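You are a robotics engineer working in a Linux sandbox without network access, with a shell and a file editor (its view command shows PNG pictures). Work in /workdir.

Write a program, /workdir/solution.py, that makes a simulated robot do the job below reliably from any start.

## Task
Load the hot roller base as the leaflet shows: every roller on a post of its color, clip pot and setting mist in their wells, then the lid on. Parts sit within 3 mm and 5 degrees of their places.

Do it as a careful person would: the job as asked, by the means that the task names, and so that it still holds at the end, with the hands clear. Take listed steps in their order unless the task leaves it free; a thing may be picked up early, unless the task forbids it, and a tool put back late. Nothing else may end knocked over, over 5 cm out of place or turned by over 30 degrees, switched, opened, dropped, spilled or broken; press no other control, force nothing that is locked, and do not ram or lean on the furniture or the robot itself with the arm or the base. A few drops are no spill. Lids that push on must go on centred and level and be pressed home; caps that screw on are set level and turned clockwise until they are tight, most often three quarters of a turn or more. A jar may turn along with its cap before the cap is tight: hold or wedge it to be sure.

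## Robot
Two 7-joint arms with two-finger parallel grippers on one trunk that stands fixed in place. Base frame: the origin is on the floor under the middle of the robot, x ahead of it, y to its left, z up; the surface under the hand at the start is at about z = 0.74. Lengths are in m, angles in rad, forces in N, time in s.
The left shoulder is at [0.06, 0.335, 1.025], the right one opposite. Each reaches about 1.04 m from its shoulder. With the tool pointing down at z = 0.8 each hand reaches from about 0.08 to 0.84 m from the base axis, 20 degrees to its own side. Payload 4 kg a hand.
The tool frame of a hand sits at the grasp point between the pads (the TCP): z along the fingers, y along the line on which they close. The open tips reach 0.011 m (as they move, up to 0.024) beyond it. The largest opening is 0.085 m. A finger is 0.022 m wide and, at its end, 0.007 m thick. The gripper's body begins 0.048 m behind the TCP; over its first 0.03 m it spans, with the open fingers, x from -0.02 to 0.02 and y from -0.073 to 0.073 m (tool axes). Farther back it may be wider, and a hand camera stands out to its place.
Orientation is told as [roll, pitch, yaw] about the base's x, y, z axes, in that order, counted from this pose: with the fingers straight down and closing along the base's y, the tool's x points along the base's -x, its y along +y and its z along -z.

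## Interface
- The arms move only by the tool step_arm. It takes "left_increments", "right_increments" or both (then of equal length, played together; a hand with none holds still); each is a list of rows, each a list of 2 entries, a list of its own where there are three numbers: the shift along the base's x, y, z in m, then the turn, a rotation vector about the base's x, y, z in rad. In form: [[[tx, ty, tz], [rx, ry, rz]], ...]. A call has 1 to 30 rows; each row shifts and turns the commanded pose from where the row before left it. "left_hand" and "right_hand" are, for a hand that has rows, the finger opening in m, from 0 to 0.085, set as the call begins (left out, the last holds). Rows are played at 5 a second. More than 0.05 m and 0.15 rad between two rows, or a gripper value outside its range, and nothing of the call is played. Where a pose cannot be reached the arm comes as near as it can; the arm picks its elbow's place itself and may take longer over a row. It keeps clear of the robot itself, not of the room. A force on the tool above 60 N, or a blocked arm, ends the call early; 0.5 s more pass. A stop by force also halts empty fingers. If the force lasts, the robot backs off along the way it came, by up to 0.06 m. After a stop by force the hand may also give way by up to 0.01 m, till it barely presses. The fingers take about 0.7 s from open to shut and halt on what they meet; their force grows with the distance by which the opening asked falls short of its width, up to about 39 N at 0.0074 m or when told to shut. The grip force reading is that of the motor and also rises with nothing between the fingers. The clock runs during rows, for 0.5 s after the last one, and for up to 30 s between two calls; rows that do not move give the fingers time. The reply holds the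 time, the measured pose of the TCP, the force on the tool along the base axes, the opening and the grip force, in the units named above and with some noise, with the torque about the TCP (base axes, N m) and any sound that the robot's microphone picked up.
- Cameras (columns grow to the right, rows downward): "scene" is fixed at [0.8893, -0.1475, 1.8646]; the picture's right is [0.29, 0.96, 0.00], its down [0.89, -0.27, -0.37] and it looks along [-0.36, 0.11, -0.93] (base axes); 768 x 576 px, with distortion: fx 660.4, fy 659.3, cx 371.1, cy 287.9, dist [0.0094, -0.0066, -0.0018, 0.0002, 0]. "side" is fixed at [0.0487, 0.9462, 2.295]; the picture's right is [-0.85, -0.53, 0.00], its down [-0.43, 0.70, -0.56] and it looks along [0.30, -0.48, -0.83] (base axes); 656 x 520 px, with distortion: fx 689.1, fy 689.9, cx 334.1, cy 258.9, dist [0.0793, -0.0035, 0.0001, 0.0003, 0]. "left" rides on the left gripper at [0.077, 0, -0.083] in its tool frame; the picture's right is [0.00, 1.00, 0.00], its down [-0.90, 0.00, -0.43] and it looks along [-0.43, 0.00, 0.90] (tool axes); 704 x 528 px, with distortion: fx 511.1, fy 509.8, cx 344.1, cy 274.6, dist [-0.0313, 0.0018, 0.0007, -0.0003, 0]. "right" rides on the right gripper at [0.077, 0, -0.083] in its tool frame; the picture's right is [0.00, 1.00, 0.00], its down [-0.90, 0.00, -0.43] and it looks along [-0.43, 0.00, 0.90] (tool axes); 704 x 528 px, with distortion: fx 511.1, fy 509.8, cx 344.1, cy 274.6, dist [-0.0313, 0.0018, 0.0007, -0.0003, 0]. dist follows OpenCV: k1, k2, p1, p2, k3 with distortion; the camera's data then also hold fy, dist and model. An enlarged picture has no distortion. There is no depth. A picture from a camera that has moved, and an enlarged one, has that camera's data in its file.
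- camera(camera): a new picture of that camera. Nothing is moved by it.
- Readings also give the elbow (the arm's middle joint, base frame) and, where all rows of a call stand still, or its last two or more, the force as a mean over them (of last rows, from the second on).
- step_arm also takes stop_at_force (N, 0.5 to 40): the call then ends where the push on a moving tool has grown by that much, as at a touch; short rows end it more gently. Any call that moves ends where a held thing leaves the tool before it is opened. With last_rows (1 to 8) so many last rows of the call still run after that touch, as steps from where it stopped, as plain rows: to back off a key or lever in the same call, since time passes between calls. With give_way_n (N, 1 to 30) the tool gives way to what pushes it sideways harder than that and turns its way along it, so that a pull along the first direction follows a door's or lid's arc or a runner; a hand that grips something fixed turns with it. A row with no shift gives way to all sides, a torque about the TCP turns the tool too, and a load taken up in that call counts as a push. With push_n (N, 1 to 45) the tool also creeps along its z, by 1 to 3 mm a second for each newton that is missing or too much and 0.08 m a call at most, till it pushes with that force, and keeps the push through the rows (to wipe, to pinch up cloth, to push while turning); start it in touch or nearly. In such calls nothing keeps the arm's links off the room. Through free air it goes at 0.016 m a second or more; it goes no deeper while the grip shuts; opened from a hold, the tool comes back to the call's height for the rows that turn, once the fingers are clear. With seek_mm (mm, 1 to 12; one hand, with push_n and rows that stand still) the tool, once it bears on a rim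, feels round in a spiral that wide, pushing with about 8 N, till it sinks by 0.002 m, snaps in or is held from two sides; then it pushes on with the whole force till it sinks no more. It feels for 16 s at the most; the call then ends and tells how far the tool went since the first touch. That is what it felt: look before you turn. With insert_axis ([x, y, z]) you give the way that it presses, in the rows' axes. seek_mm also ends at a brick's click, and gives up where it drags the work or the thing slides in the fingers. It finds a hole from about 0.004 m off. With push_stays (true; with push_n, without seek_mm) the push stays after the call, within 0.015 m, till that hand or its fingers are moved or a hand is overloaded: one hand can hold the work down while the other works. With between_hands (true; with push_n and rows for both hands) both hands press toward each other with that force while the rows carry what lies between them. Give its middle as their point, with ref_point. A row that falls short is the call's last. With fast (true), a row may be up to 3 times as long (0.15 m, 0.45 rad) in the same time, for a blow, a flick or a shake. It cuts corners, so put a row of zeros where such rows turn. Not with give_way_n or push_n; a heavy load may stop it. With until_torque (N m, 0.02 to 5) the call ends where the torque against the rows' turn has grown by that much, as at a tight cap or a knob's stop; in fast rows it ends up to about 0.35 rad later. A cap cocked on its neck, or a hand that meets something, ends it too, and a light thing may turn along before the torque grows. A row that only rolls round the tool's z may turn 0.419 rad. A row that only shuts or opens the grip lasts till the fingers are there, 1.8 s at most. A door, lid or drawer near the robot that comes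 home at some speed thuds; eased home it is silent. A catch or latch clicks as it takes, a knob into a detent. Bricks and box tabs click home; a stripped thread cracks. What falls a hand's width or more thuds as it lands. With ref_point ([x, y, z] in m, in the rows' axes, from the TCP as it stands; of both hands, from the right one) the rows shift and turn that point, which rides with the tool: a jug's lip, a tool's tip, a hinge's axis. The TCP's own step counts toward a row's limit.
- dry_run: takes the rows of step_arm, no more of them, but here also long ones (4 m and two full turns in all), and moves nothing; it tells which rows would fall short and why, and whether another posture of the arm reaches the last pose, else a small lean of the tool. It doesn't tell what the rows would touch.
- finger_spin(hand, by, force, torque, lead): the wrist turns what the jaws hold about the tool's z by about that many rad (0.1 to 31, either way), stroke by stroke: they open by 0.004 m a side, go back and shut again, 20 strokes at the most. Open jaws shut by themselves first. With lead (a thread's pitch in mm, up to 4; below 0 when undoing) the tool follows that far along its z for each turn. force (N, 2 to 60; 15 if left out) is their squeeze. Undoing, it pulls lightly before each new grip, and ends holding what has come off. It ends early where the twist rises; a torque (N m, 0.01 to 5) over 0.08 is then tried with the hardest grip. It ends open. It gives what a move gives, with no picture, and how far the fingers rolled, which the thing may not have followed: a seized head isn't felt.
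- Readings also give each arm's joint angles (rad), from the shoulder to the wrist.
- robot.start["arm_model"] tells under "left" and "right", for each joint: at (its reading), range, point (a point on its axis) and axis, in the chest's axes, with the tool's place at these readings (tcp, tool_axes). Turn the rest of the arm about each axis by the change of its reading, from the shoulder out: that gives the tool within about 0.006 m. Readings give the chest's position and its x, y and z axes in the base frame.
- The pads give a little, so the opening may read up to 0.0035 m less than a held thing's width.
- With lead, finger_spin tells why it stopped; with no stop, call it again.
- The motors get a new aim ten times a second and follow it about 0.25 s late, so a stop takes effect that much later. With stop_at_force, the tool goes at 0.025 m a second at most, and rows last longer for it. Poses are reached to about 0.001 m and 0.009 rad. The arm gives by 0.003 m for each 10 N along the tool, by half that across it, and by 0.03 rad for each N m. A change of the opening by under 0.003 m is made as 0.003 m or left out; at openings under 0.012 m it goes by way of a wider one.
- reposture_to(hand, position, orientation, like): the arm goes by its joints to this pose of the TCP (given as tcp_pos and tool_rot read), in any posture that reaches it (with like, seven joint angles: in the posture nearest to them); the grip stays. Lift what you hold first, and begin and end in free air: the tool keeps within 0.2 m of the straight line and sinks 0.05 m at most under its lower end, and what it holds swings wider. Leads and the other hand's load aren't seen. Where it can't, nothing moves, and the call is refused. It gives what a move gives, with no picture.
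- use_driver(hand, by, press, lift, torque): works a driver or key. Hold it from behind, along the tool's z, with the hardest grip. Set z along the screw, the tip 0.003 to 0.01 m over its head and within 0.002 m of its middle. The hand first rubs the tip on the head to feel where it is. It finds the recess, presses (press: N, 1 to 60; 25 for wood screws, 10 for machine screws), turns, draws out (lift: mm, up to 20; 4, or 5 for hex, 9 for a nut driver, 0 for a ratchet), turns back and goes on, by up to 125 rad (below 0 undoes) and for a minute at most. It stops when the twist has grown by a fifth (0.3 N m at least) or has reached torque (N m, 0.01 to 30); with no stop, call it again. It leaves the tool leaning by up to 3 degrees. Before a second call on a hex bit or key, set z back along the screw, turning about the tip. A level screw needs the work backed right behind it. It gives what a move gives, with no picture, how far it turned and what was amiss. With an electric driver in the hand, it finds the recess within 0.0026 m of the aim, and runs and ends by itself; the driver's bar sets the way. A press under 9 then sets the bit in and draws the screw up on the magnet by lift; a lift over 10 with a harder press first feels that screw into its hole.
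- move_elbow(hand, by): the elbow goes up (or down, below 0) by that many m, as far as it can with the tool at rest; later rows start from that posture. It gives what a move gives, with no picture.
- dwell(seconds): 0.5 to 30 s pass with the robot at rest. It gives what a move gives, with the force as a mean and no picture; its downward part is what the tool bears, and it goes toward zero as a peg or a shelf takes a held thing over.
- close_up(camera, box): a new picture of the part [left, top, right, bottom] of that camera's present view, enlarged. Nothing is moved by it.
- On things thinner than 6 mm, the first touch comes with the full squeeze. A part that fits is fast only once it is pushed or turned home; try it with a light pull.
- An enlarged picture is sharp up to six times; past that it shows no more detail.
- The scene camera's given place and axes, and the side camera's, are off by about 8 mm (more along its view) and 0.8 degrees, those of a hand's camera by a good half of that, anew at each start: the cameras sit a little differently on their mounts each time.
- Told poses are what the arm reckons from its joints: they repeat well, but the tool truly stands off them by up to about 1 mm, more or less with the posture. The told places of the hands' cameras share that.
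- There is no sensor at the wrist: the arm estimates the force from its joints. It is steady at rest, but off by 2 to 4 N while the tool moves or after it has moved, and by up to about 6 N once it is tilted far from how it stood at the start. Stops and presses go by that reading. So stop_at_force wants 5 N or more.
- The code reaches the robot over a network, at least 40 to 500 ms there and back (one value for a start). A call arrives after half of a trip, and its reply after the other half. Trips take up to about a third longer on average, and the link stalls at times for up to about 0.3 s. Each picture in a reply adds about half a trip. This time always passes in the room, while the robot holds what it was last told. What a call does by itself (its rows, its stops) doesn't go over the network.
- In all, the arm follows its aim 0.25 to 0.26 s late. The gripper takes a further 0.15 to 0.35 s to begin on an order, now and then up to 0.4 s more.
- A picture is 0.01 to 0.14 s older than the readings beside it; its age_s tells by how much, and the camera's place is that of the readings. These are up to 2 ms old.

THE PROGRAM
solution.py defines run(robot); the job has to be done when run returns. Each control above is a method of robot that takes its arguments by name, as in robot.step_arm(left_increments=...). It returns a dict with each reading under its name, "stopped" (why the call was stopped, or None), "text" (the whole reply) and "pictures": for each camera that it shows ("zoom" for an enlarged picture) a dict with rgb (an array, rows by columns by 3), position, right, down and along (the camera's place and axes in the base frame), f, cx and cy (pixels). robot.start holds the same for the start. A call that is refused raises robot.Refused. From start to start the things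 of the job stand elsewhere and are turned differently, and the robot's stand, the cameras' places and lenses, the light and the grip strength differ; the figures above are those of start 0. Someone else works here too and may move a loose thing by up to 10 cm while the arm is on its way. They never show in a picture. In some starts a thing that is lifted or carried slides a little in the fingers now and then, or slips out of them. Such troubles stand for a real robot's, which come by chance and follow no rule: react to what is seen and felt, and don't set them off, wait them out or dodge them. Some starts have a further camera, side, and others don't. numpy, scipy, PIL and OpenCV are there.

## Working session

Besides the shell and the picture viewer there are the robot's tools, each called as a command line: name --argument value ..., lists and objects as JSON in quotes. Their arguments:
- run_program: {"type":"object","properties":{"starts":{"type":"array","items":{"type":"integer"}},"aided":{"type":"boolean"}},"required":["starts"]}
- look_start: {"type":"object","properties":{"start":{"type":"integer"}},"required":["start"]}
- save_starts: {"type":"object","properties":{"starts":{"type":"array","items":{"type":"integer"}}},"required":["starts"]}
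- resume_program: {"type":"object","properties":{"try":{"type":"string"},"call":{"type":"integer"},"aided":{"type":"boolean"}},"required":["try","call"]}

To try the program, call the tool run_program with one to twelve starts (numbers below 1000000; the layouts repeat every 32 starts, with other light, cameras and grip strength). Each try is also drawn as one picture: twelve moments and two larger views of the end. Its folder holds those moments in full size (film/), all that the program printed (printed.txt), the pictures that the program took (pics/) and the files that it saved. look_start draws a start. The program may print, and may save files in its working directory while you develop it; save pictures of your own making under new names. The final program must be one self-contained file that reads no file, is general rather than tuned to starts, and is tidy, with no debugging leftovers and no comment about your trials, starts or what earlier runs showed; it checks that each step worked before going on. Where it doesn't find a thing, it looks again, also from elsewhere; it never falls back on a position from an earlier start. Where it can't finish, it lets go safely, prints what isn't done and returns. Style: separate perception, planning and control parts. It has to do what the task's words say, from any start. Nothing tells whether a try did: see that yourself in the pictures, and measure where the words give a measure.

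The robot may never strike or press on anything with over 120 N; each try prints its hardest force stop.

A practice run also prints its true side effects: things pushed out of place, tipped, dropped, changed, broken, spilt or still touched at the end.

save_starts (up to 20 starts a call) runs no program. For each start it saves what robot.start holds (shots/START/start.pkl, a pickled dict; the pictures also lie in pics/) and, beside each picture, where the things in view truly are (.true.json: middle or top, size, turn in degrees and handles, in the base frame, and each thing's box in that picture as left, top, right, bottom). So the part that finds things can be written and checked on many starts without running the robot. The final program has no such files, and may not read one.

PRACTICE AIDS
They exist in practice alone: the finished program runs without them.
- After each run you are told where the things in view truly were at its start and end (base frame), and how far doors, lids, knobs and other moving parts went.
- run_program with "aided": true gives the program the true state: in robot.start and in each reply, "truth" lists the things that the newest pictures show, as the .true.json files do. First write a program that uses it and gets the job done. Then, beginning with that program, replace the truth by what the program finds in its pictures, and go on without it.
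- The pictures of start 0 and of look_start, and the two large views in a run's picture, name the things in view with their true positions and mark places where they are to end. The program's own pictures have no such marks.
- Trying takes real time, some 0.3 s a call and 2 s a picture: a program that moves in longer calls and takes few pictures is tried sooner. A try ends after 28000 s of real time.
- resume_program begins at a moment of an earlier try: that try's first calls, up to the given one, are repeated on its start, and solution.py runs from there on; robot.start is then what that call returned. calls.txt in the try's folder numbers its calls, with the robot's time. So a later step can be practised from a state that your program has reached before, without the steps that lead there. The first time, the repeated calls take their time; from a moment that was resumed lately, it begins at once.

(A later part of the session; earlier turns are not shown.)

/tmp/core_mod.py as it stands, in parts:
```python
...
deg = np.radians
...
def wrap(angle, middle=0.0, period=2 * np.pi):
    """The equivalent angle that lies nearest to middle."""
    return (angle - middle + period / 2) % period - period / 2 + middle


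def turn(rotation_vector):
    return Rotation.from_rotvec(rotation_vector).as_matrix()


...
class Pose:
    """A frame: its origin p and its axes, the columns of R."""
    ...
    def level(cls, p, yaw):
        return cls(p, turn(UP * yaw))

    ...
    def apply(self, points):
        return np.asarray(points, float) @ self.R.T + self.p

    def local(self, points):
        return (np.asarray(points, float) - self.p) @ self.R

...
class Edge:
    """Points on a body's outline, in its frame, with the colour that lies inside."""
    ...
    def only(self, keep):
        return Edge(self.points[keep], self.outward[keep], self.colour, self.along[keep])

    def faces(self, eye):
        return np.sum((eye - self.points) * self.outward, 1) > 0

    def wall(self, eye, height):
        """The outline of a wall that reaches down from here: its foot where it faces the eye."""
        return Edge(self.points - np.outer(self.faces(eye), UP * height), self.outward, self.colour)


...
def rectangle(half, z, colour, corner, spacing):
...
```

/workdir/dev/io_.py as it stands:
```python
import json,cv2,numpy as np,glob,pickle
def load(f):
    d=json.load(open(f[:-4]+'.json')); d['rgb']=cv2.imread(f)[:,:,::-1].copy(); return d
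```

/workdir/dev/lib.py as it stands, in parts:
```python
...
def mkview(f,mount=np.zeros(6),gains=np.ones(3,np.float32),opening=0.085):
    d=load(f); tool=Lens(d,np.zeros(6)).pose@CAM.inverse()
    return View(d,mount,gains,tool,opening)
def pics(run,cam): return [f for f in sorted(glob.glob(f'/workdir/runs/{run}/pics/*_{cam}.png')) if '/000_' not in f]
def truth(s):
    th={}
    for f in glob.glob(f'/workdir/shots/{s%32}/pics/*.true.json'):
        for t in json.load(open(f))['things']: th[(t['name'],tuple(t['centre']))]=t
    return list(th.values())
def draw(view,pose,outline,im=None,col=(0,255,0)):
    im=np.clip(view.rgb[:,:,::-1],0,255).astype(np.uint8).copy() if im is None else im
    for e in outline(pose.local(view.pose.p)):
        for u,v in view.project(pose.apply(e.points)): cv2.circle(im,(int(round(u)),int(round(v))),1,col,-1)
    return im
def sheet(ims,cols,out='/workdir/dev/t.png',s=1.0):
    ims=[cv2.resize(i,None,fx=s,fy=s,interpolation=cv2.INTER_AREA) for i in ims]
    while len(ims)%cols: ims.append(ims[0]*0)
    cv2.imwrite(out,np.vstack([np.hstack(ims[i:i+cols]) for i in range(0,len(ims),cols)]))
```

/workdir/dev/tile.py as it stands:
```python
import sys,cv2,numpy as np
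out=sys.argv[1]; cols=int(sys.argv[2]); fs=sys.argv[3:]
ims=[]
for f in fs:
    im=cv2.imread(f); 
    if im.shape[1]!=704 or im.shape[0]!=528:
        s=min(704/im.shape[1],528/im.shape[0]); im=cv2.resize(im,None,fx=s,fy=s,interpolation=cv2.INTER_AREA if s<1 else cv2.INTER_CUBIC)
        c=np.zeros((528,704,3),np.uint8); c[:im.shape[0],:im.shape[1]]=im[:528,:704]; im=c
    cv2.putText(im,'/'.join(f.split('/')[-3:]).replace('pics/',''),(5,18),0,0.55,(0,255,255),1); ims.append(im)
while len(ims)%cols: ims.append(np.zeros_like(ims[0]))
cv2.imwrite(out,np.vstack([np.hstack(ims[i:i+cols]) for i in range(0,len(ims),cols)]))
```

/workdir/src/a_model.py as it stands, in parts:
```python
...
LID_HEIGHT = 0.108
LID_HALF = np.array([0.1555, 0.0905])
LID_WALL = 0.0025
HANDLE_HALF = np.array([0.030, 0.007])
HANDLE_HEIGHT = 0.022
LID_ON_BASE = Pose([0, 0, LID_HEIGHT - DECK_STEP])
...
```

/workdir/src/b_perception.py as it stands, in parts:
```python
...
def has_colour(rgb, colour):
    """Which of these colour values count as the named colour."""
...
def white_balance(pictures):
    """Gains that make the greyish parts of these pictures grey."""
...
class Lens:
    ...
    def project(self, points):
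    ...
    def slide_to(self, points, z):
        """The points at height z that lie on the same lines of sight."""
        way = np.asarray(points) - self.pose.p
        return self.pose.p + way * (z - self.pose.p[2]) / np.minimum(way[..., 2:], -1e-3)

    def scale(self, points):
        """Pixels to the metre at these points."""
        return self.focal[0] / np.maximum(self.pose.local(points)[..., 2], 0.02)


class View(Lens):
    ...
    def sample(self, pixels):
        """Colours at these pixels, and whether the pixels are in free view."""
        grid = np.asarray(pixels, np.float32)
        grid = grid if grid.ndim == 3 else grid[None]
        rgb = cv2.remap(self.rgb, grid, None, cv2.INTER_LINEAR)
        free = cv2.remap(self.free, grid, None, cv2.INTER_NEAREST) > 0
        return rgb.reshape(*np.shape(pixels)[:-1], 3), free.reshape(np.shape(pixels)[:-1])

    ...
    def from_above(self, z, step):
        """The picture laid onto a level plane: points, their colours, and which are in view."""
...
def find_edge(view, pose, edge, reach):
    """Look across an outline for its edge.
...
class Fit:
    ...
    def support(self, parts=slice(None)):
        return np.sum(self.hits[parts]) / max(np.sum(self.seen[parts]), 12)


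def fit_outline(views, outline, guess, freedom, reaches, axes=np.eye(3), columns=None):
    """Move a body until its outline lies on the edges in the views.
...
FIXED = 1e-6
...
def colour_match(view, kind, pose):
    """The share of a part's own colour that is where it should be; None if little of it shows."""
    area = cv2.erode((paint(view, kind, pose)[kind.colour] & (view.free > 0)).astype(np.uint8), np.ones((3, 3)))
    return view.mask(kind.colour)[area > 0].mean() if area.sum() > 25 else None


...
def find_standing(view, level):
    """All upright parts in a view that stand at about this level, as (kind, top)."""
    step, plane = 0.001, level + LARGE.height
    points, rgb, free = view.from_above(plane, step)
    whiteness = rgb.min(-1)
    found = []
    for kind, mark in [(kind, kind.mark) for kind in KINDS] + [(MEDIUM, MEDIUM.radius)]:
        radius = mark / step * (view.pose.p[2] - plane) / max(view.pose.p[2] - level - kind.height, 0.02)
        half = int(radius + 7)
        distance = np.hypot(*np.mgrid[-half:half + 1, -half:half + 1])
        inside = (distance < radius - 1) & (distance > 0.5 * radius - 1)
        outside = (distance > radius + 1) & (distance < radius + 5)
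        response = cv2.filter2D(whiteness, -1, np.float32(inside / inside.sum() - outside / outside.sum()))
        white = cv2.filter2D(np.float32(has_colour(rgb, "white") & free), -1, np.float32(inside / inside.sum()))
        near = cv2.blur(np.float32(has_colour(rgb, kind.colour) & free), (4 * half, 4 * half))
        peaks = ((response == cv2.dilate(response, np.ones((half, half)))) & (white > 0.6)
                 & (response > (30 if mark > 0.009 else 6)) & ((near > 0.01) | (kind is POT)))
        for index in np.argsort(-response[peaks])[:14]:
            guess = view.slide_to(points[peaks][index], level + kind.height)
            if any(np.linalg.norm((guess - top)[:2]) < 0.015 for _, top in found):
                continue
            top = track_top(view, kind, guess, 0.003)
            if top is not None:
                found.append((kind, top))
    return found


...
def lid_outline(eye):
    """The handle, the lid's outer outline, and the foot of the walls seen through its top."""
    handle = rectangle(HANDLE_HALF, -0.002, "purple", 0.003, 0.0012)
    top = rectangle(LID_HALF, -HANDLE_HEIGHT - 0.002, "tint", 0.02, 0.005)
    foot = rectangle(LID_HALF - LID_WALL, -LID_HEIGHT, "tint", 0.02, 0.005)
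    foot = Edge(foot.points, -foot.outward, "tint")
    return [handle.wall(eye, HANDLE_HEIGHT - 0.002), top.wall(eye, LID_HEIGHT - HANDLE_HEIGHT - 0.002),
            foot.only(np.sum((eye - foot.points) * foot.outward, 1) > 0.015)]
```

View /workdir/dev/t.png

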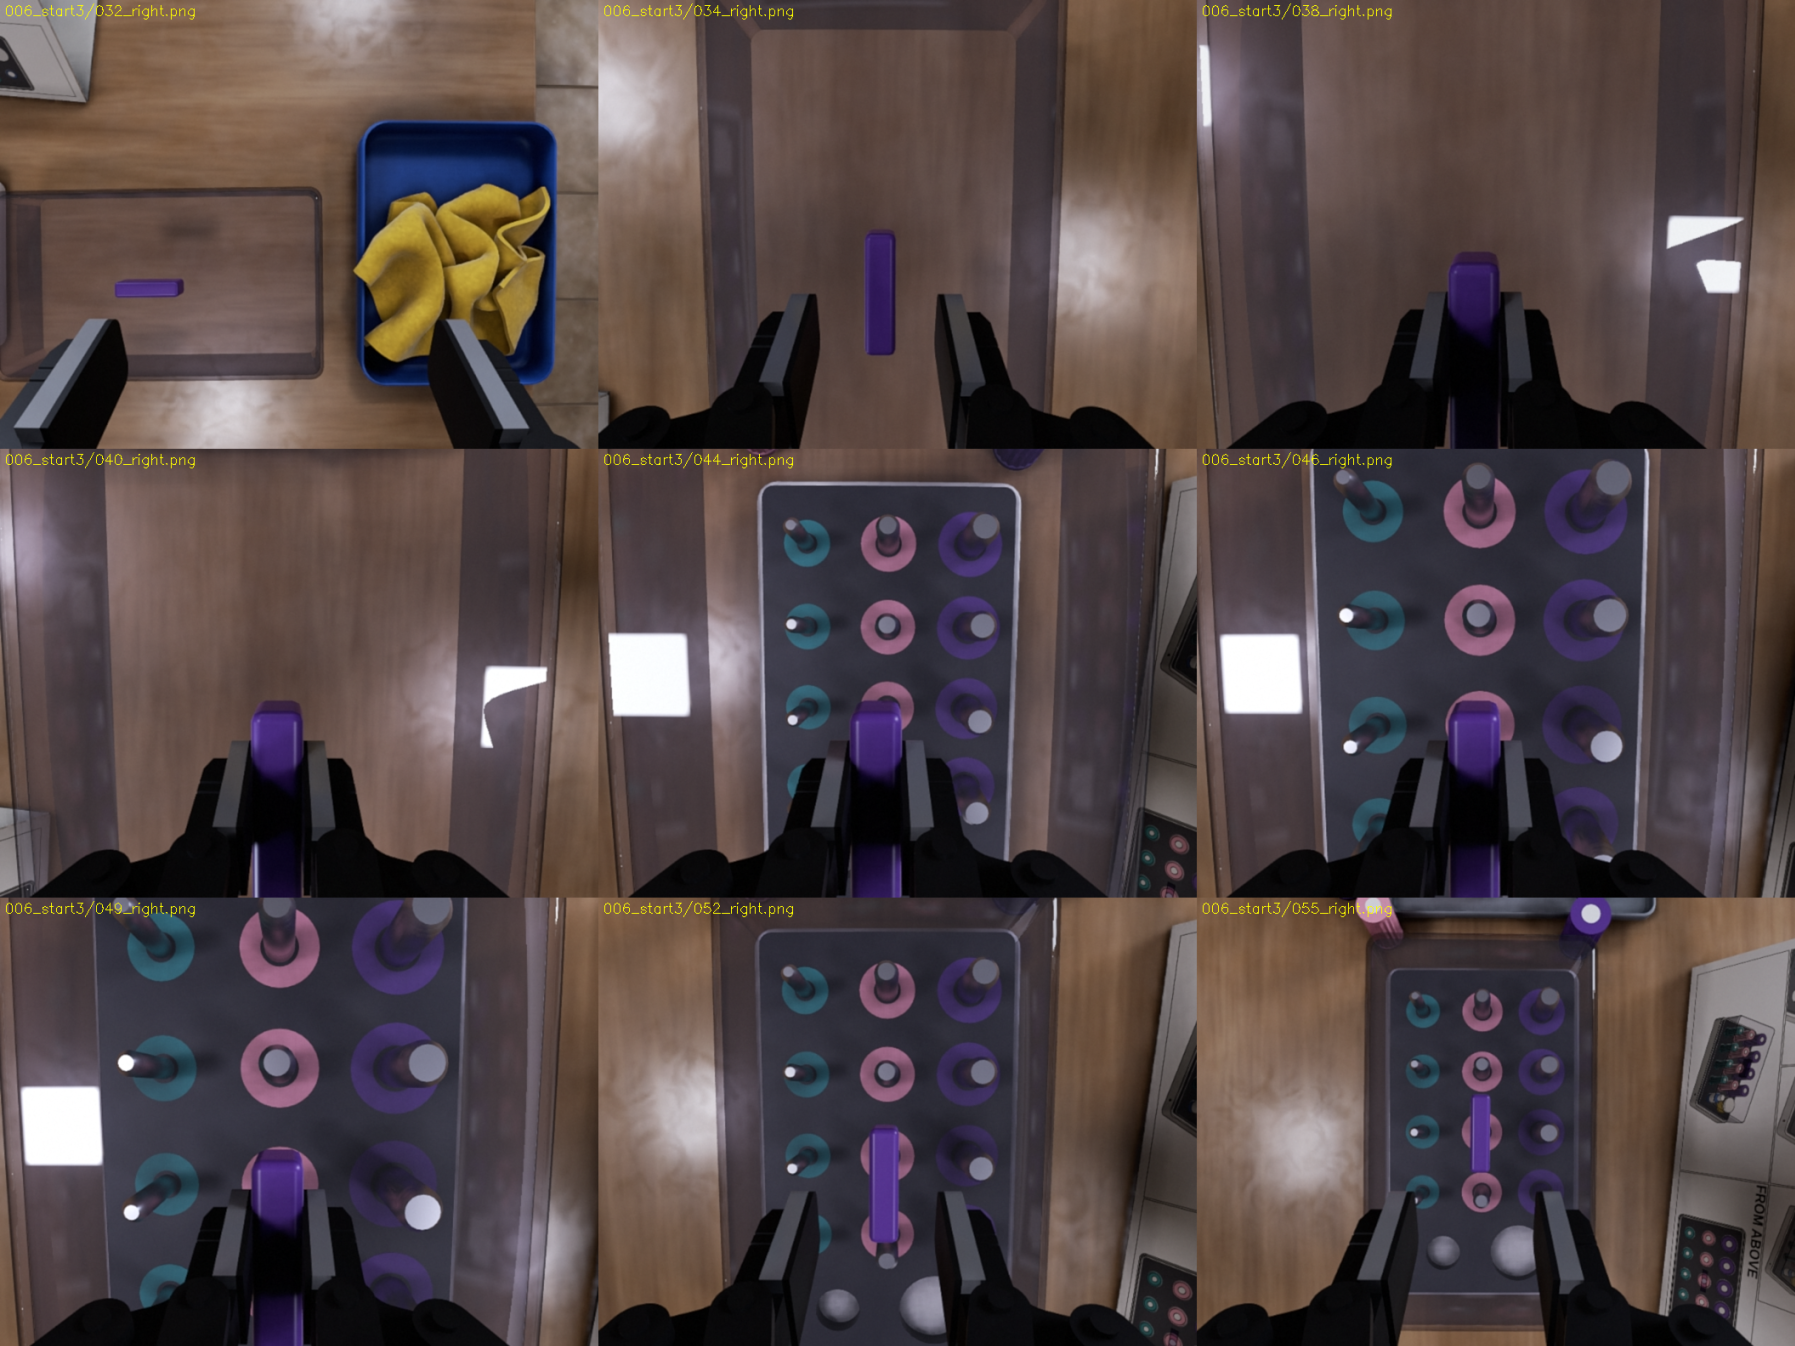

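```bash
cd /workdir; python3 - <<'EOF'
import re
p='src/b_perception.py'; s=open(p).read()
s=s.replace("""    return view.mask(kind.colour)[area > 0].mean() if area.sum() > 25 else None
""","""    least = (0.5 * kind.radius * view.scale(pose.p)) ** 2
    return view.mask(kind.colour)[area > 0].mean() if area.sum() > least else None
""")
s=s.replace("""        for index in np.argsort(-response[peaks])[:14]:
            guess = view.slide_to(points[peaks][index], level + kind.height)
""","""        for index in np.argsort(-(np.minimum(response, 40) * (near + 0.02))[peaks])[:12]:
            guess = view.slide_to(points[peaks][index], level + kind.height)
""")
s+='''

def track_lid(views, guess, shift, free_tilt=False):
    """Fit the lid near a guess that may be off by about shift."""
    tilt = 0.03 if free_tilt else FIXED
    freedom = [shift, shift, max(shift, 0.004) if free_tilt else 0.0005, tilt, tilt, shift / 0.06]
    reaches = [r for r in (0.010, 0.005) if r < 2.1 * shift] + [0.003, 0.0015]
    return fit_outline(views, lid_outline, guess, freedom, reaches)


def find_lid(view, height, free_tilt=False):
    """Search a whole view for the lid, with its handle's top at about this height."""
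    step = 0.001
    points, rgb, free = view.from_above(height, step)
    mask = cv2.morphologyEx(np.uint8(has_colour(rgb, "purple") & free), cv2.MORPH_OPEN, np.ones((7, 7)))
    # A handle is too narrow to hold the disc that fits into a purple roller or its ring.
    wide = cv2.morphologyEx(mask, cv2.MORPH_OPEN, cv2.getStructuringElement(cv2.MORPH_ELLIPSE, (33, 33)))
    fits = []
    for contour in cv2.findContours(mask - wide, cv2.RETR_EXTERNAL, cv2.CHAIN_APPROX_NONE)[0]:
        centre, size, angle = cv2.minAreaRect(contour)
        if not (0.045 < max(size) * step < 0.085 and 0.009 < min(size) * step < 0.033):
            continue
        middle = points[0, 0] + step * np.array([*centre, 0])
        guess = Pose.level(middle, deg(angle) + (np.pi / 2 if size[1] > size[0] else 0))
        handle = fit_outline([view], lambda eye: lid_outline(eye)[:1], guess,
                             [0.005, 0.005, FIXED, FIXED, FIXED, 0.1], [0.007, 0.004, 0.002])
        fits.append(track_lid([view], handle.pose, 0.003, free_tilt))
    fits = [fit for fit in fits if fit.support(0) > 0.6 and fit.support(slice(1, None)) > 0.35]
    return max(fits, key=lambda fit: fit.hits.sum(), default=None)
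'''
open(p,'w').write(s)
EOF
cd dev; python3 t1.py | grep -v mount | cut -c1-150 | grep -E "MISS|FALSE|gains"
cat > t3.py <<'EOF'
from lib import *
np.set_printoptions(suppress=True,precision=2,linewidth=200)
ims=[]
for s in (3,6,8,11,13,14):
    run=f'006_start{s}'; fs=pics(run,'right'); g=white_balance([load(f) for f in fs[:2]]); T=truth(s); l=[t for t in T if 'lid' in t['name']][0]
    for f,op in ((fs[0],.085),(fs[1],.035),(fs[-2],.035),(fs[-1],.035)):
        v=mkview(f,gains=g,opening=op); on=f in fs[-2:] and s!=13
        t0=time.time(); fit=find_lid(v,0.848+(0.034 if on else 0),True)
        if fit is None: print(s,f[-13:],'none'); ims.append(draw(v,Pose([0,0,0]),lambda e:[])); continue
        res=[]
        for e in lid_outline(fit.pose.local(v.pose.p)):
            P,N,U,good=find_edge(v,fit.pose,e,0.003)
            W=fit.pose.apply(P); r=np.sum((U-v.project(W))*N,1)/v.scale(W)*1000
            for ax in (0,1):
                for z in np.unique(P[:,2].round(4)):
                    k=good&(np.abs(np.abs(P[:,ax])-np.abs(P[:,ax]).max())<1e-6)&(P[:,2].round(4)==z)&(np.abs(P[:,ax])>np.abs(e.points[:,ax]).max()-1e-6)
                    if k.sum()>4: res.append(f"{'xy'[ax]}{-z*1000:.0f}:{np.median(r[k]):.1f}")
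            res.append('|')
        print(s,f[-13:-10],fit.hits,fit.seen,(fit.pose.p-[*l['centre'][:2],0.848])*1000,round(np.degrees(wrap(fit.pose.yaw-deg(l['yaw']),0,np.pi)),2),*res)
        ims.append(draw(v,fit.pose,lid_outline))
sheet(ims[:12],4,s=0.7)
EOF
python3 t3.py
```

```text
0 gains [1.02 1.03 0.95] - - - - - - - - 1.00/1.00/2 1.00/1.00/1 0.99/1.00/2 0.99/1.00/1 0.98/1.00/2 0.99/1.00/1 0.98/0.99/2 0.98/1.00/1 0.48s
      023 1 1 2 1 2 0 1 1 1 2 MISS mediu
3 gains [0.99 1.02 0.99] - 0.98/1.00/7 0.97/0.97/8 0.98/0.99/7 - - - - 0.04s
6 gains [0.97 1.02 1.02] - 0.84/0.66/3 0.99/1.00/2 0.99/1.00/2 - - - - 0.04s
      019 2 3 2 2 2 3 2 2 3 MISS mediu
8 gains [0.97 1.   1.03] 1.00/1.00/2 1.00/1.00/2 0.99/0.99/2 0.99/1.00/1 - - - - 0.43s
      006 2 2 2 2 2 2 3 2 2 2 3 2 MISS mediu
11 gains [0.96 1.   1.04] - 0.93/1.00/1 0.99/0.99/1 0.95/1.00/1 - - - - 0.04s
      018 2 2 2 2 2 2 2 2 2 2 2 MISS mediu
13 gains [0.95 1.02 1.03] - - 0.98/0.99/4 0.99/0.99/4 - - - - 0.03s
      006 4 3 3 3 3 3 2 4 MISS mediu mediu mediu mediu
      008 4 3 3 3 4 4 3 3 3 4 4 2 3 MISS mediu
      018 2 2 2 1 2 3 2 1 2 3 MISS mediu
14 gains [0.98 1.03 0.99] - 0.97/1.00/9 0.99/1.00/10 0.97/0.99/8 - - - - 0.42s
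      008 3 3 3 onbase:lar 3 3 onbase:med 3 3 3 3 4 3 3 MISS mediu
      015 FALSE:large roller[0.54 0.43 0.81] FALSE:large roller[0.69 0.4  0.81] FALSE:large roller[0.69 0.28 0.81] FALSE:medium roller[0.53 0.23 0.81]
3 032 [ 89  97 142] [102. 112. 142.] [-1.27  4.96 -4.36] -0.18 x22:-3.4 x2:-1.0 y22:-0.7 y2:-0.2 | x24:-0.2 y24:-0.2 | x108:-0.2 y108:-0.3 |
3 034 [93 59 42] [102.  69.  94.] [ 4.66  1.55 -7.93] -0.36 x22:-3.2 x2:0.3 y2:-0.0 | y24:-0.1 | x108:-0.0 y108:-1.8 |
3 052 [86 71 27] [102.  71. 117.] [  7.91 352.43  26.45] -1.42 y2:0.1 | y24:-0.0 | x108:-0.0 |
3 055 [92 92 12] [102. 123. 125.] [  7.64 348.49  27.68] -1.86 x2:-0.1 y2:-0.1 | x24:-0.1 y24:0.0 | y108:-1.1 |
6 033 [ 90 164 133] [102. 164. 160.] [ 0.55  2.   -5.47] 0.42 x2:-1.9 y2:-0.2 | x24:-0.1 y24:-0.2 | x108:-1.6 y108:-0.7 |
6 035 [93 59 27] [102.  70.  94.] [-0.55  2.01 -6.35] 0.48 x2:0.2 y2:-0.1 | y24:-0.1 | x108:-0.1 y108:-1.3 |
6 053 [84 36 62] [102.  72. 117.] [ 42.01 303.78  29.37] 73.13 y2:0.0 | y24:-1.3 | x108:-0.0 y108:-0.2 |
6 056 [ 90 116  40] [102. 122. 124.] [ 41.38 300.18  27.86] 72.91 x2:-2.0 y2:-0.0 | x24:0.0 y24:-0.3 | x108:2.4 y108:-0.4 |
8 033 [89 69 95] [102. 132. 107.] [-2.18  0.03 -8.52] -0.01 x2:0.1 y22:-0.5 y2:-0.1 | x24:-1.8 y108:0.2 y24:-1.5 | x108:0.0 y108:-0.7 |
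8 036 [93 58 37] [102.  69.  93.] [ -0.58   3.4  -12.15] -0.13 x22:-3.4 x2:0.4 y2:0.1 | y24:-0.3 | x108:-0.1 y108:-1.2 |
8 055 [93 38 47] [102.  71. 115.] [-88.32 379.54  24.52] 59.63 x2:0.3 y2:-0.1 | y24:-0.1 | x108:-0.0 y108:-0.2 |
8 057 [89 56 54] [102. 123. 125.] [-86.38 379.99  27.35] 59.8 x2:-0.1 y2:-0.2 | x24:0.4 y24:-1.5 | x108:-0.8 y108:0.1 |
11 031_right.png none
11 034 [92 65 27] [102.  68.  96.] [-0.91 -6.01 -3.33] 0.81 x2:0.2 y2:0.0 | y24:-0.2 | x108:-0.1 y108:-1.4 |
11 052 [92 37 61] [102.  71. 120.] [ -6.9 376.2  34. ] -61.12 x2:0.0 y2:-0.2 | y24:-0.0 | x108:0.0 y108:-0.2 |
11 054 [ 93 119   1] [102. 125. 127.] [ -7.07 377.22  32.33] -60.67 x2:-0.1 y2:-0.1 | x24:0.0 y24:-0.1 | y108:-2.0 |
13 032 [ 82  81 160] [102. 131. 160.] [ 3.72 -1.99 -7.57] -0.48 x22:-2.7 x2:-1.3 y22:-0.9 y2:-0.0 | x24:-0.1 y24:-1.0 | x108:-0.4 y108:-0.1 |
13 034 [93 65 27] [102.  70.  95.] [  3.81  -0.71 -11.77] -0.49 x22:-3.0 x2:0.2 y2:-0.0 | y24:-0.2 | x108:-0.1 y108:-1.3 |
13 052_right.png none
13 054_right.png none
14 031_right.png none
14 034_right.png none
14 052_right.png none
14 054_right.png none
```

View /workdir/dev/t.png

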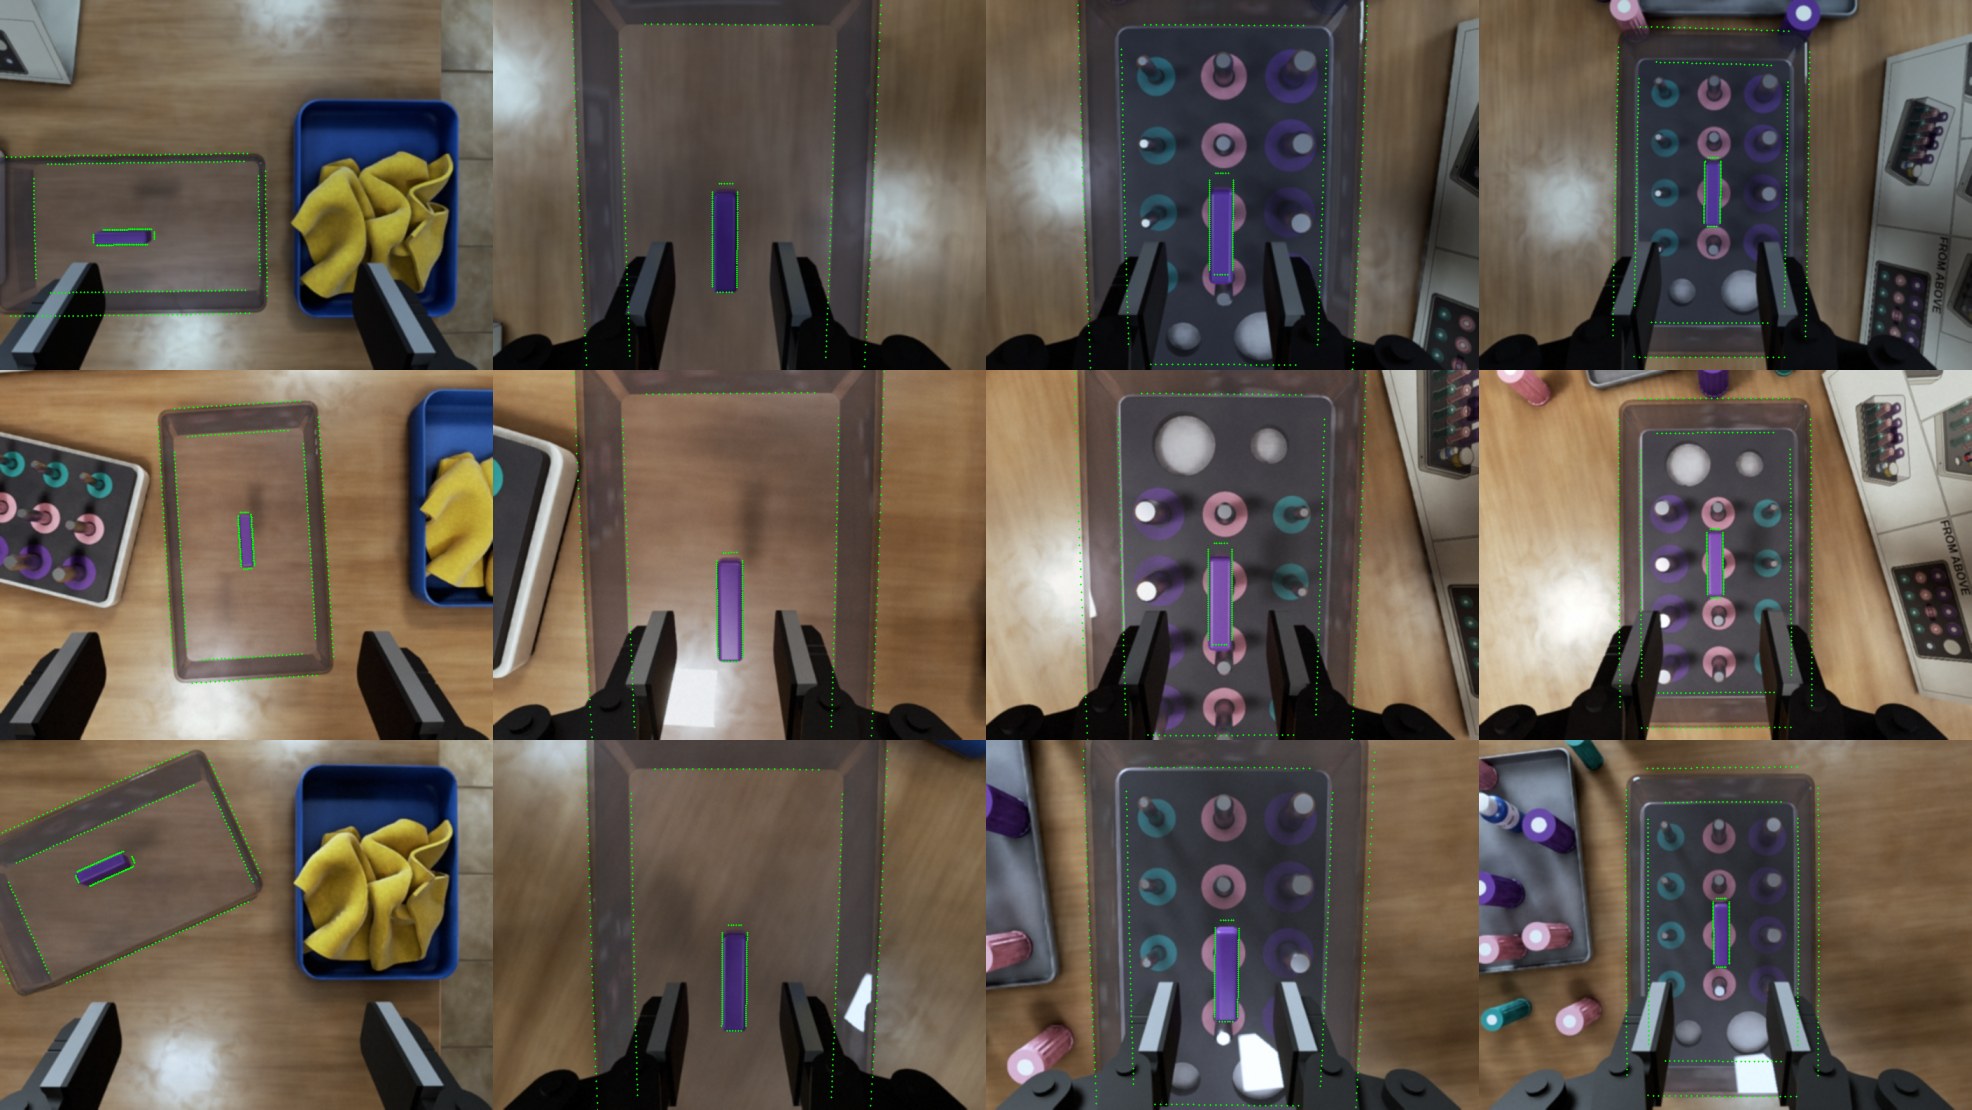

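```bash
cd /workdir; python3 dev/tile.py dev/t.png 4 $(ls runs/004_start0/pics/*_right.png | tail -n +2) runs/006_start14/pics/03[14]_right.png runs/006_start11/pics/031_right.png; python3 -c "
import cv2; im=cv2.imread('/workdir/dev/t.png'); print(im.shape); cv2.imwrite('/workdir/dev/t.png',cv2.resize(im,None,fx=0.6,fy=0.6,interpolation=cv2.INTER_AREA))"; python3 -c "
import sys; sys.path.insert(0,'dev')
from lib import *
print([t for t in truth(0) if 'lid' in t['name']])"
```

```text
(1584, 2816, 3)
[{'name': 'roller set lid', 'centre': [0.608, -0.381, 0.794], 'size': [0.311, 0.181, 0.108], 'yaw': -86.0, 'tilt': 0, 'foot_top_z': [0.74, 0.848]}]
```

View /workdir/dev/t.png

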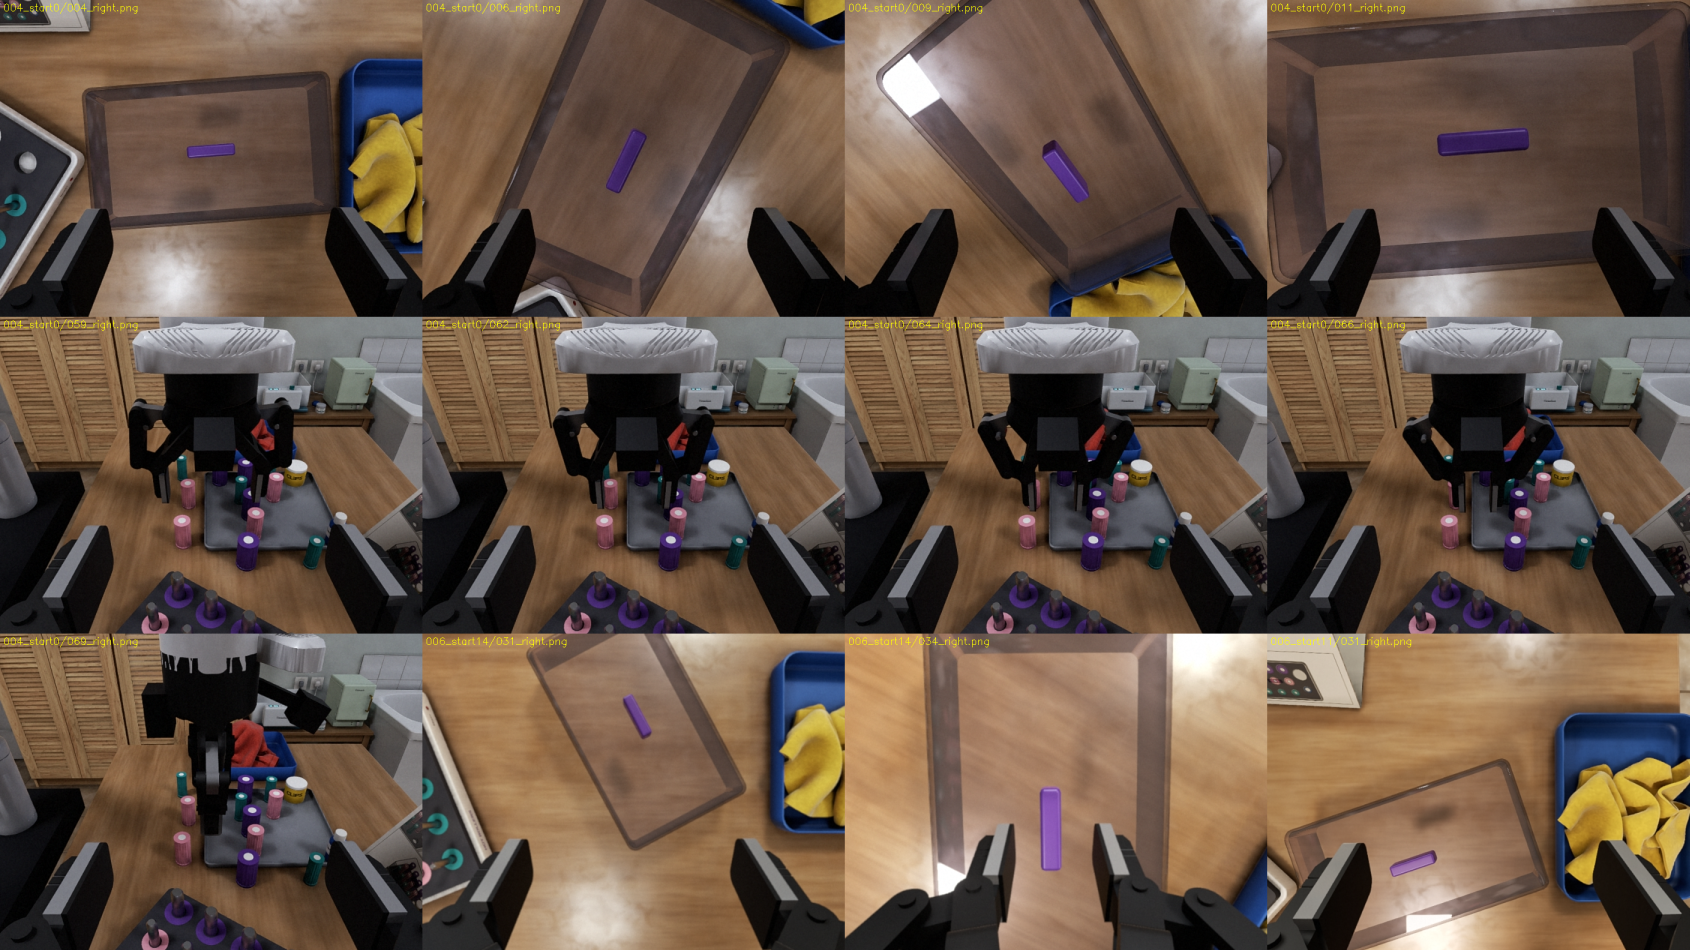

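```bash
cd /workdir/dev; cat > t4.py <<'EOF'
from lib import *
np.set_printoptions(suppress=True,precision=2,linewidth=200)
def mk(d):
    hx,hy,hz0,hz1,tx,ty,tz,fx,fy,ox,oy=d
    def outline(eye):
        handle=rectangle(np.array([hx,hy]),-hz0,'purple',0.003,0.001)
        top=rectangle(np.array([tx,ty]),-tz,'tint',0.02,0.005)
        foot=rectangle(np.array([fx,fy]),-0.108,'tint',0.02,0.005); foot=Edge(foot.points,-foot.outward,'tint')
        of=rectangle(np.array([ox,oy]),-0.108,'tint',0.02,0.005)
        return [handle.wall(eye,hz1-hz0),top.only(~top.faces(eye)),of.only(of.faces(eye)),foot.only(np.sum((eye-foot.points)*foot.outward,1)>0.015)]
    return outline
items=[(f,0,.085) for f in pics('004_start0','right')[:4]]
for s in (3,6,8,11,13,14):
    fs=pics(f'006_start{s}','right'); items+=[(fs[0],s,.085),(fs[1],s,.035)]
V=[];P=[]
for f,s,op in items:
    g=white_balance([load(x) for x in pics(f'006_start{s}','right')[-2:]]) if s else np.ones(3,np.float32)
    v=mkview(f,gains=g,opening=op); fit=find_lid(v,0.848,True)
    print(f[-25:],g,fit is not None)
    if fit: V.append(v);P.append(fit.pose)
d=np.array([.028,.007,.002,.022,.1555,.0905,.024,.153,.088,.1555,.0905])
for it,reach in enumerate((0.004,0.003,0.002,0.002,0.0015)):
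    obs=[]
    for v,p in zip(V,P):
        o=[]
        for k,e in enumerate(mk(d)(p.local(v.pose.p))):
            if len(e.points)==0: continue
            pts,N,U,good=find_edge(v,p,e,reach); pts,N,U=pts[good],N[good],U[good]
            half={0:d[:2],1:d[4:6],2:d[9:11],3:d[7:9]}[k]
            o.append((k,pts[:,:2]/half,(pts[:,2]<-0.01),N,U))
        obs.append(o)
    def res(x):
        dd=x[:11]; r=[(dd[4:6]-[.1555,.0905])*1e5,(dd-d)*30]
        for i,(v,p,o) in enumerate(zip(V,P,obs)):
            y=x[11+6*i:17+6*i]; q=Pose(p.p+y[:3],turn(y[3:])@p.R)
            for k,xy,low,N,U in o:
                half={0:dd[:2],1:dd[4:6],2:dd[9:11],3:dd[7:9]}[k]
                z=np.where(low,-dd[3],-dd[2]) if k==0 else np.full(len(xy),-dd[6] if k==1 else -0.108)
                r.append(np.sum((v.project(q.apply(np.c_[xy*half,z]))-U)*N,1))
            r.append(np.array([q.R[0,2],q.R[1,2]])/0.008); r.append([(q.p[2]-0.848)/0.005])
        return np.concatenate(r)
    sol=least_squares(res,np.r_[d,np.zeros(6*len(V))],loss='soft_l1',f_scale=0.5,x_scale=1e-3,max_nfev=25)
    d=sol.x[:11]; P=[Pose(p.p+sol.x[11+6*i:14+6*i],turn(sol.x[14+6*i:17+6*i])@p.R) for i,p in enumerate(P)]
    print(d*1000,np.median(np.abs(sol.fun)),np.array([p.p[2]-.848 for p in P])*1000)
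sheet([draw(v,p,mk(d)) for v,p in zip(V,P)][:6],3,s=0.9)
EOF
python3 t4.py
```

```text
start0/pics/004_right.png [1. 1. 1.] True
start0/pics/006_right.png [1. 1. 1.] True
start0/pics/009_right.png [1. 1. 1.] True
start0/pics/011_right.png [1. 1. 1.] True
start3/pics/032_right.png [0.96 1.03 1.  ] True
start3/pics/034_right.png [0.96 1.03 1.  ] True
start6/pics/033_right.png [0.93 1.03 1.05] True
start6/pics/035_right.png [0.93 1.03 1.05] True
start8/pics/033_right.png [1.   1.01 0.98] True
start8/pics/036_right.png [1.   1.01 0.98] True
tart11/pics/031_right.png [0.93 1.02 1.06] False
tart11/pics/034_right.png [0.93 1.02 1.06] True
tart13/pics/032_right.png [1.06 1.   0.95] True
tart13/pics/034_right.png [1.06 1.   0.95] True
tart14/pics/031_right.png [0.98 1.02 1.  ] False
tart14/pics/034_right.png [0.98 1.02 1.  ] False
[ 27.77   6.78   3.19  22.04 155.5   90.46  29.78 152.82  87.7  154.98  90.56] 0.12687701407789936 [-1.21 -2.88 -3.67 -1.13 -1.36 -1.95 -0.19 -0.4  -5.62 -6.5   2.64 -4.76 -5.86]
[ 27.79   6.78   3.53  22.36 155.5   90.49  30.1  152.75  87.65 155.05  90.53] 0.11956512905714081 [-0.99 -2.71 -3.54 -0.95 -1.12 -1.74  0.05 -0.19 -5.23 -6.28  2.84 -4.52 -5.62]
[ 27.8    6.78   3.56  22.38 155.5   90.49  30.13 152.74  87.64 155.06  90.52] 0.11833139767928612 [-0.98 -2.68 -3.53 -0.93 -1.09 -1.68  0.07 -0.17 -5.21 -6.25  2.88 -4.5  -5.6 ]
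[ 27.8    6.78   3.55  22.38 155.5   90.49  30.13 152.75  87.64 155.06  90.53] 0.11891769846955481 [-0.98 -2.7  -3.54 -0.93 -1.09 -1.68  0.07 -0.17 -5.22 -6.25  2.88 -4.5  -5.6 ]
[ 27.8    6.78   3.58  22.4  155.5   90.49  30.15 152.74  87.64 155.06  90.52] 0.11829233214554816 [-0.96 -2.69 -3.52 -0.92 -1.07 -1.67  0.09 -0.16 -5.18 -6.23  2.9  -4.48 -5.58]
```

View /workdir/dev/t.png

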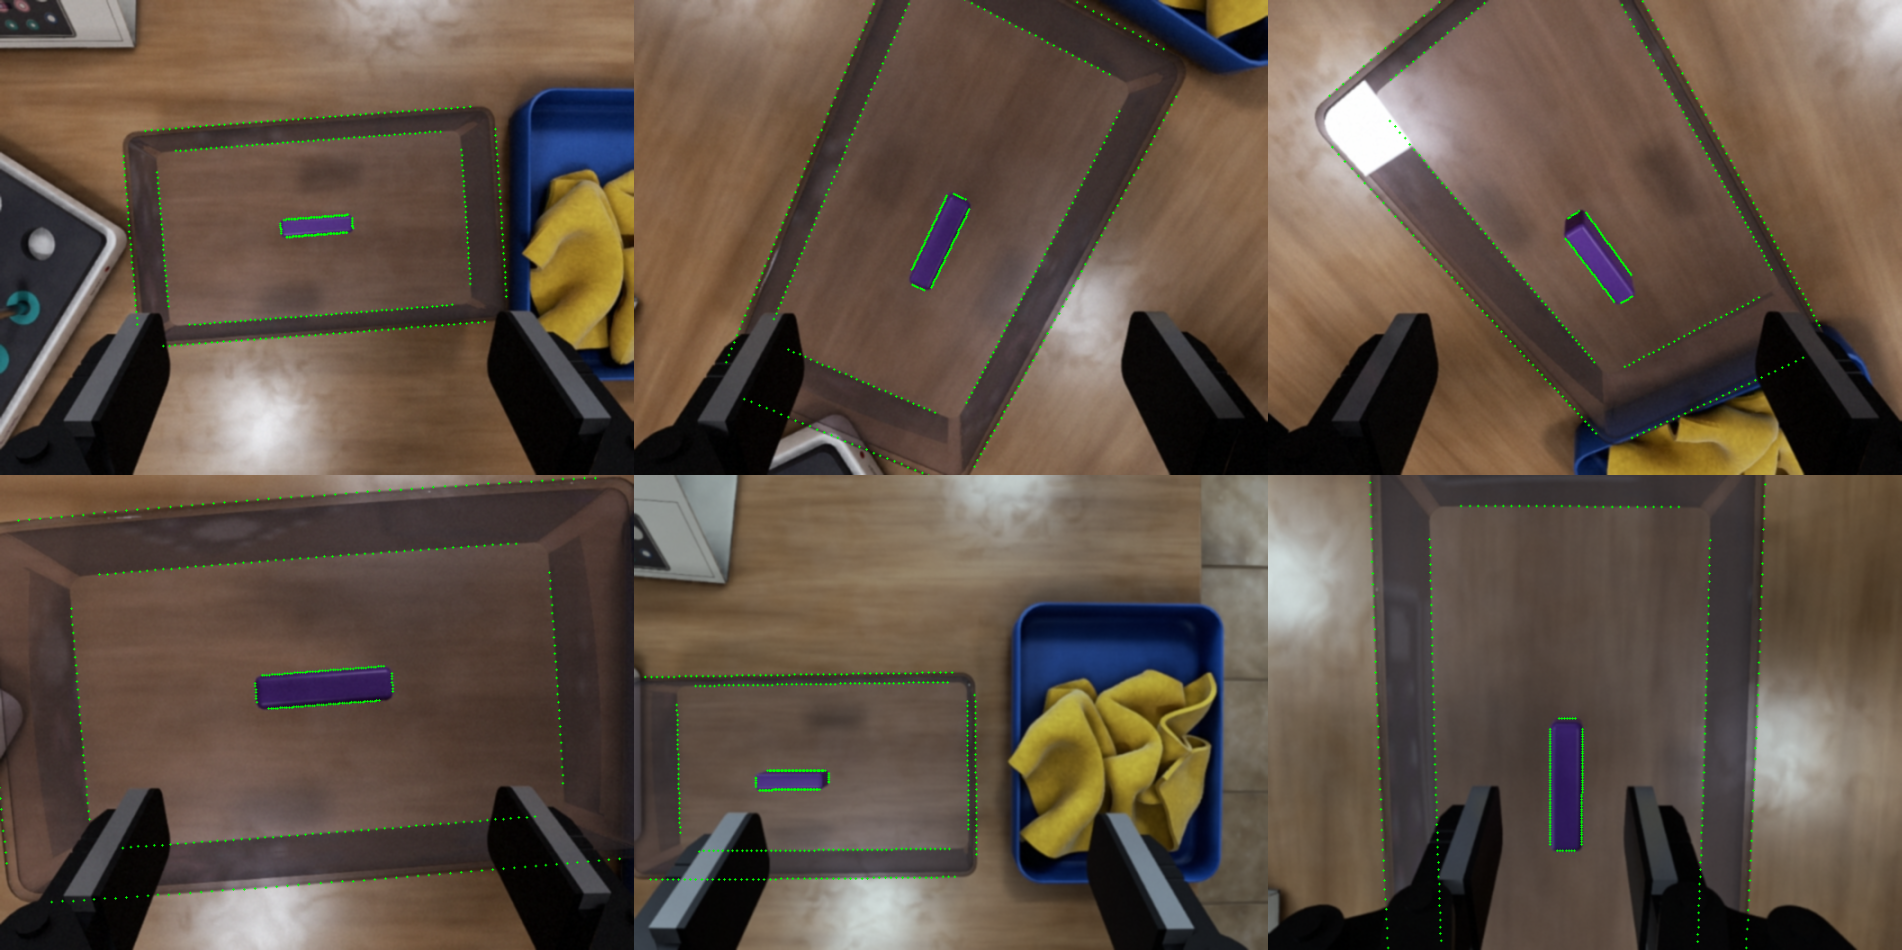

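```bash
cd /workdir; python3 - <<'EOF'
p='src/a_model.py'; s=open(p).read()
s=s.replace("LID_WALL = 0.0025","LID_WALL = 0.0028\nLID_SHOULDER = 0.030").replace("HANDLE_HALF = np.array([0.030, 0.007])","HANDLE_HALF = np.array([0.0278, 0.0068])").replace("HANDLE_HEIGHT = 0.022","HANDLE_HEIGHT = 0.0224")
open(p,'w').write(s)
p='src/b_perception.py'; s=open(p).read()
s=s.replace('''    handle = rectangle(HANDLE_HALF, -0.002, "purple", 0.003, 0.0012)
    top = rectangle(LID_HALF, -HANDLE_HEIGHT - 0.002, "tint", 0.02, 0.005)
''','''    handle = rectangle(HANDLE_HALF, -0.0035, "purple", 0.003, 0.001)
    top = rectangle(LID_HALF, -LID_SHOULDER, "tint", 0.02, 0.005)
''').replace("[handle.wall(eye, HANDLE_HEIGHT - 0.002), top.wall(eye, LID_HEIGHT - HANDLE_HEIGHT - 0.002),","[handle.wall(eye, HANDLE_HEIGHT - 0.0035), top.wall(eye, LID_HEIGHT - LID_SHOULDER),")
open(p,'w').write(s)
EOF
cd dev; cat > t5.py <<'EOF'
from lib import *
np.set_printoptions(suppress=True,precision=2,linewidth=200)
ims=[]
for s,i in ((14,0),(14,1),(11,0)):
    fs=pics(f'006_start{s}','right'); g=white_balance([load(x) for x in fs[-2:]]); v=mkview(fs[i],gains=g,opening=[.085,.035][i])
    l=[t for t in truth(s) if 'lid' in t['name']][0]
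    c=v.sample(v.project(np.array([[*l['centre'][:2],0.845]])))[0]; print(l,c,cv2.cvtColor(np.float32([c]),cv2.COLOR_RGB2HSV))
    ims.append(draw(v,Pose.level([*l['centre'][:2],0.848],deg(l['yaw'])),lid_outline)); ims.append(np.uint8(v.mask('purple')[...,None]*[255,255,255]))
    points, rgb, free = v.from_above(0.848, 0.001)
    mask = cv2.morphologyEx(np.uint8(has_colour(rgb, "purple") & free), cv2.MORPH_OPEN, np.ones((7, 7)))
    for c in cv2.findContours(mask, cv2.RETR_EXTERNAL, cv2.CHAIN_APPROX_NONE)[0]:
        centre,size,angle=cv2.minAreaRect(c); print(centre,size,angle)
        guess=Pose.level(points[0,0]+0.001*np.array([*centre,0]),deg(angle)+(np.pi/2 if size[1]>size[0] else 0))
        h=fit_outline([v], lambda eye: lid_outline(eye)[:1], guess,[0.005, 0.005, FIXED, FIXED, FIXED, 0.1], [0.007, 0.004, 0.002]); f=track_lid([v],h.pose,0.003,True)
        print(h.hits,h.seen,f.hits,f.seen,f.pose.p,np.degrees(f.pose.yaw))
sheet(ims,2,s=0.6)
EOF
python3 t5.py
```

```text
{'name': 'roller set lid', 'centre': [0.72, -0.36, 0.794], 'size': [0.311, 0.181, 0.108], 'yaw': -152.0, 'tilt': 0, 'foot_top_z': [0.74, 0.848]} [[104.43  69.49 140.58]] [[[269.49   0.51 140.58]]]
(290.54150390625, 259.4221496582031) (53.352943420410156, 13.29411792755127) 28.07248878479004
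[56] [112.] [ 58 130 154] [112. 130. 154.] [ 0.73 -0.36  0.84] 28.39759576907167
{'name': 'roller set lid', 'centre': [0.72, -0.36, 0.794], 'size': [0.311, 0.181, 0.108], 'yaw': -152.0, 'tilt': 0, 'foot_top_z': [0.74, 0.848]} [[140.75  94.05 184.91]] [[[270.84   0.49 184.91]]]
(133.51910400390625, 163.4649658203125) (51.63622283935547, 12.450155258178711) 28.610462188720703
[98] [112.] [112  72  95] [112.  72.  95.] [ 0.72 -0.36  0.84] 28.361602946641707
{'name': 'roller set lid', 'centre': [0.535, -0.274, 0.794], 'size': [0.311, 0.181, 0.108], 'yaw': -72.0, 'tilt': 0, 'foot_top_z': [0.74, 0.848]} [[159.6  134.75 192.36]] [[[265.88   0.3  192.36]]]
(109.40000915527344, 343.29998779296875) (14.23024845123291, 56.60476303100586) 18.43494987487793
[93] [112.] [ 88 131 137] [112. 135. 140.] [ 0.54 -0.27  0.85] 108.80417456103365
```

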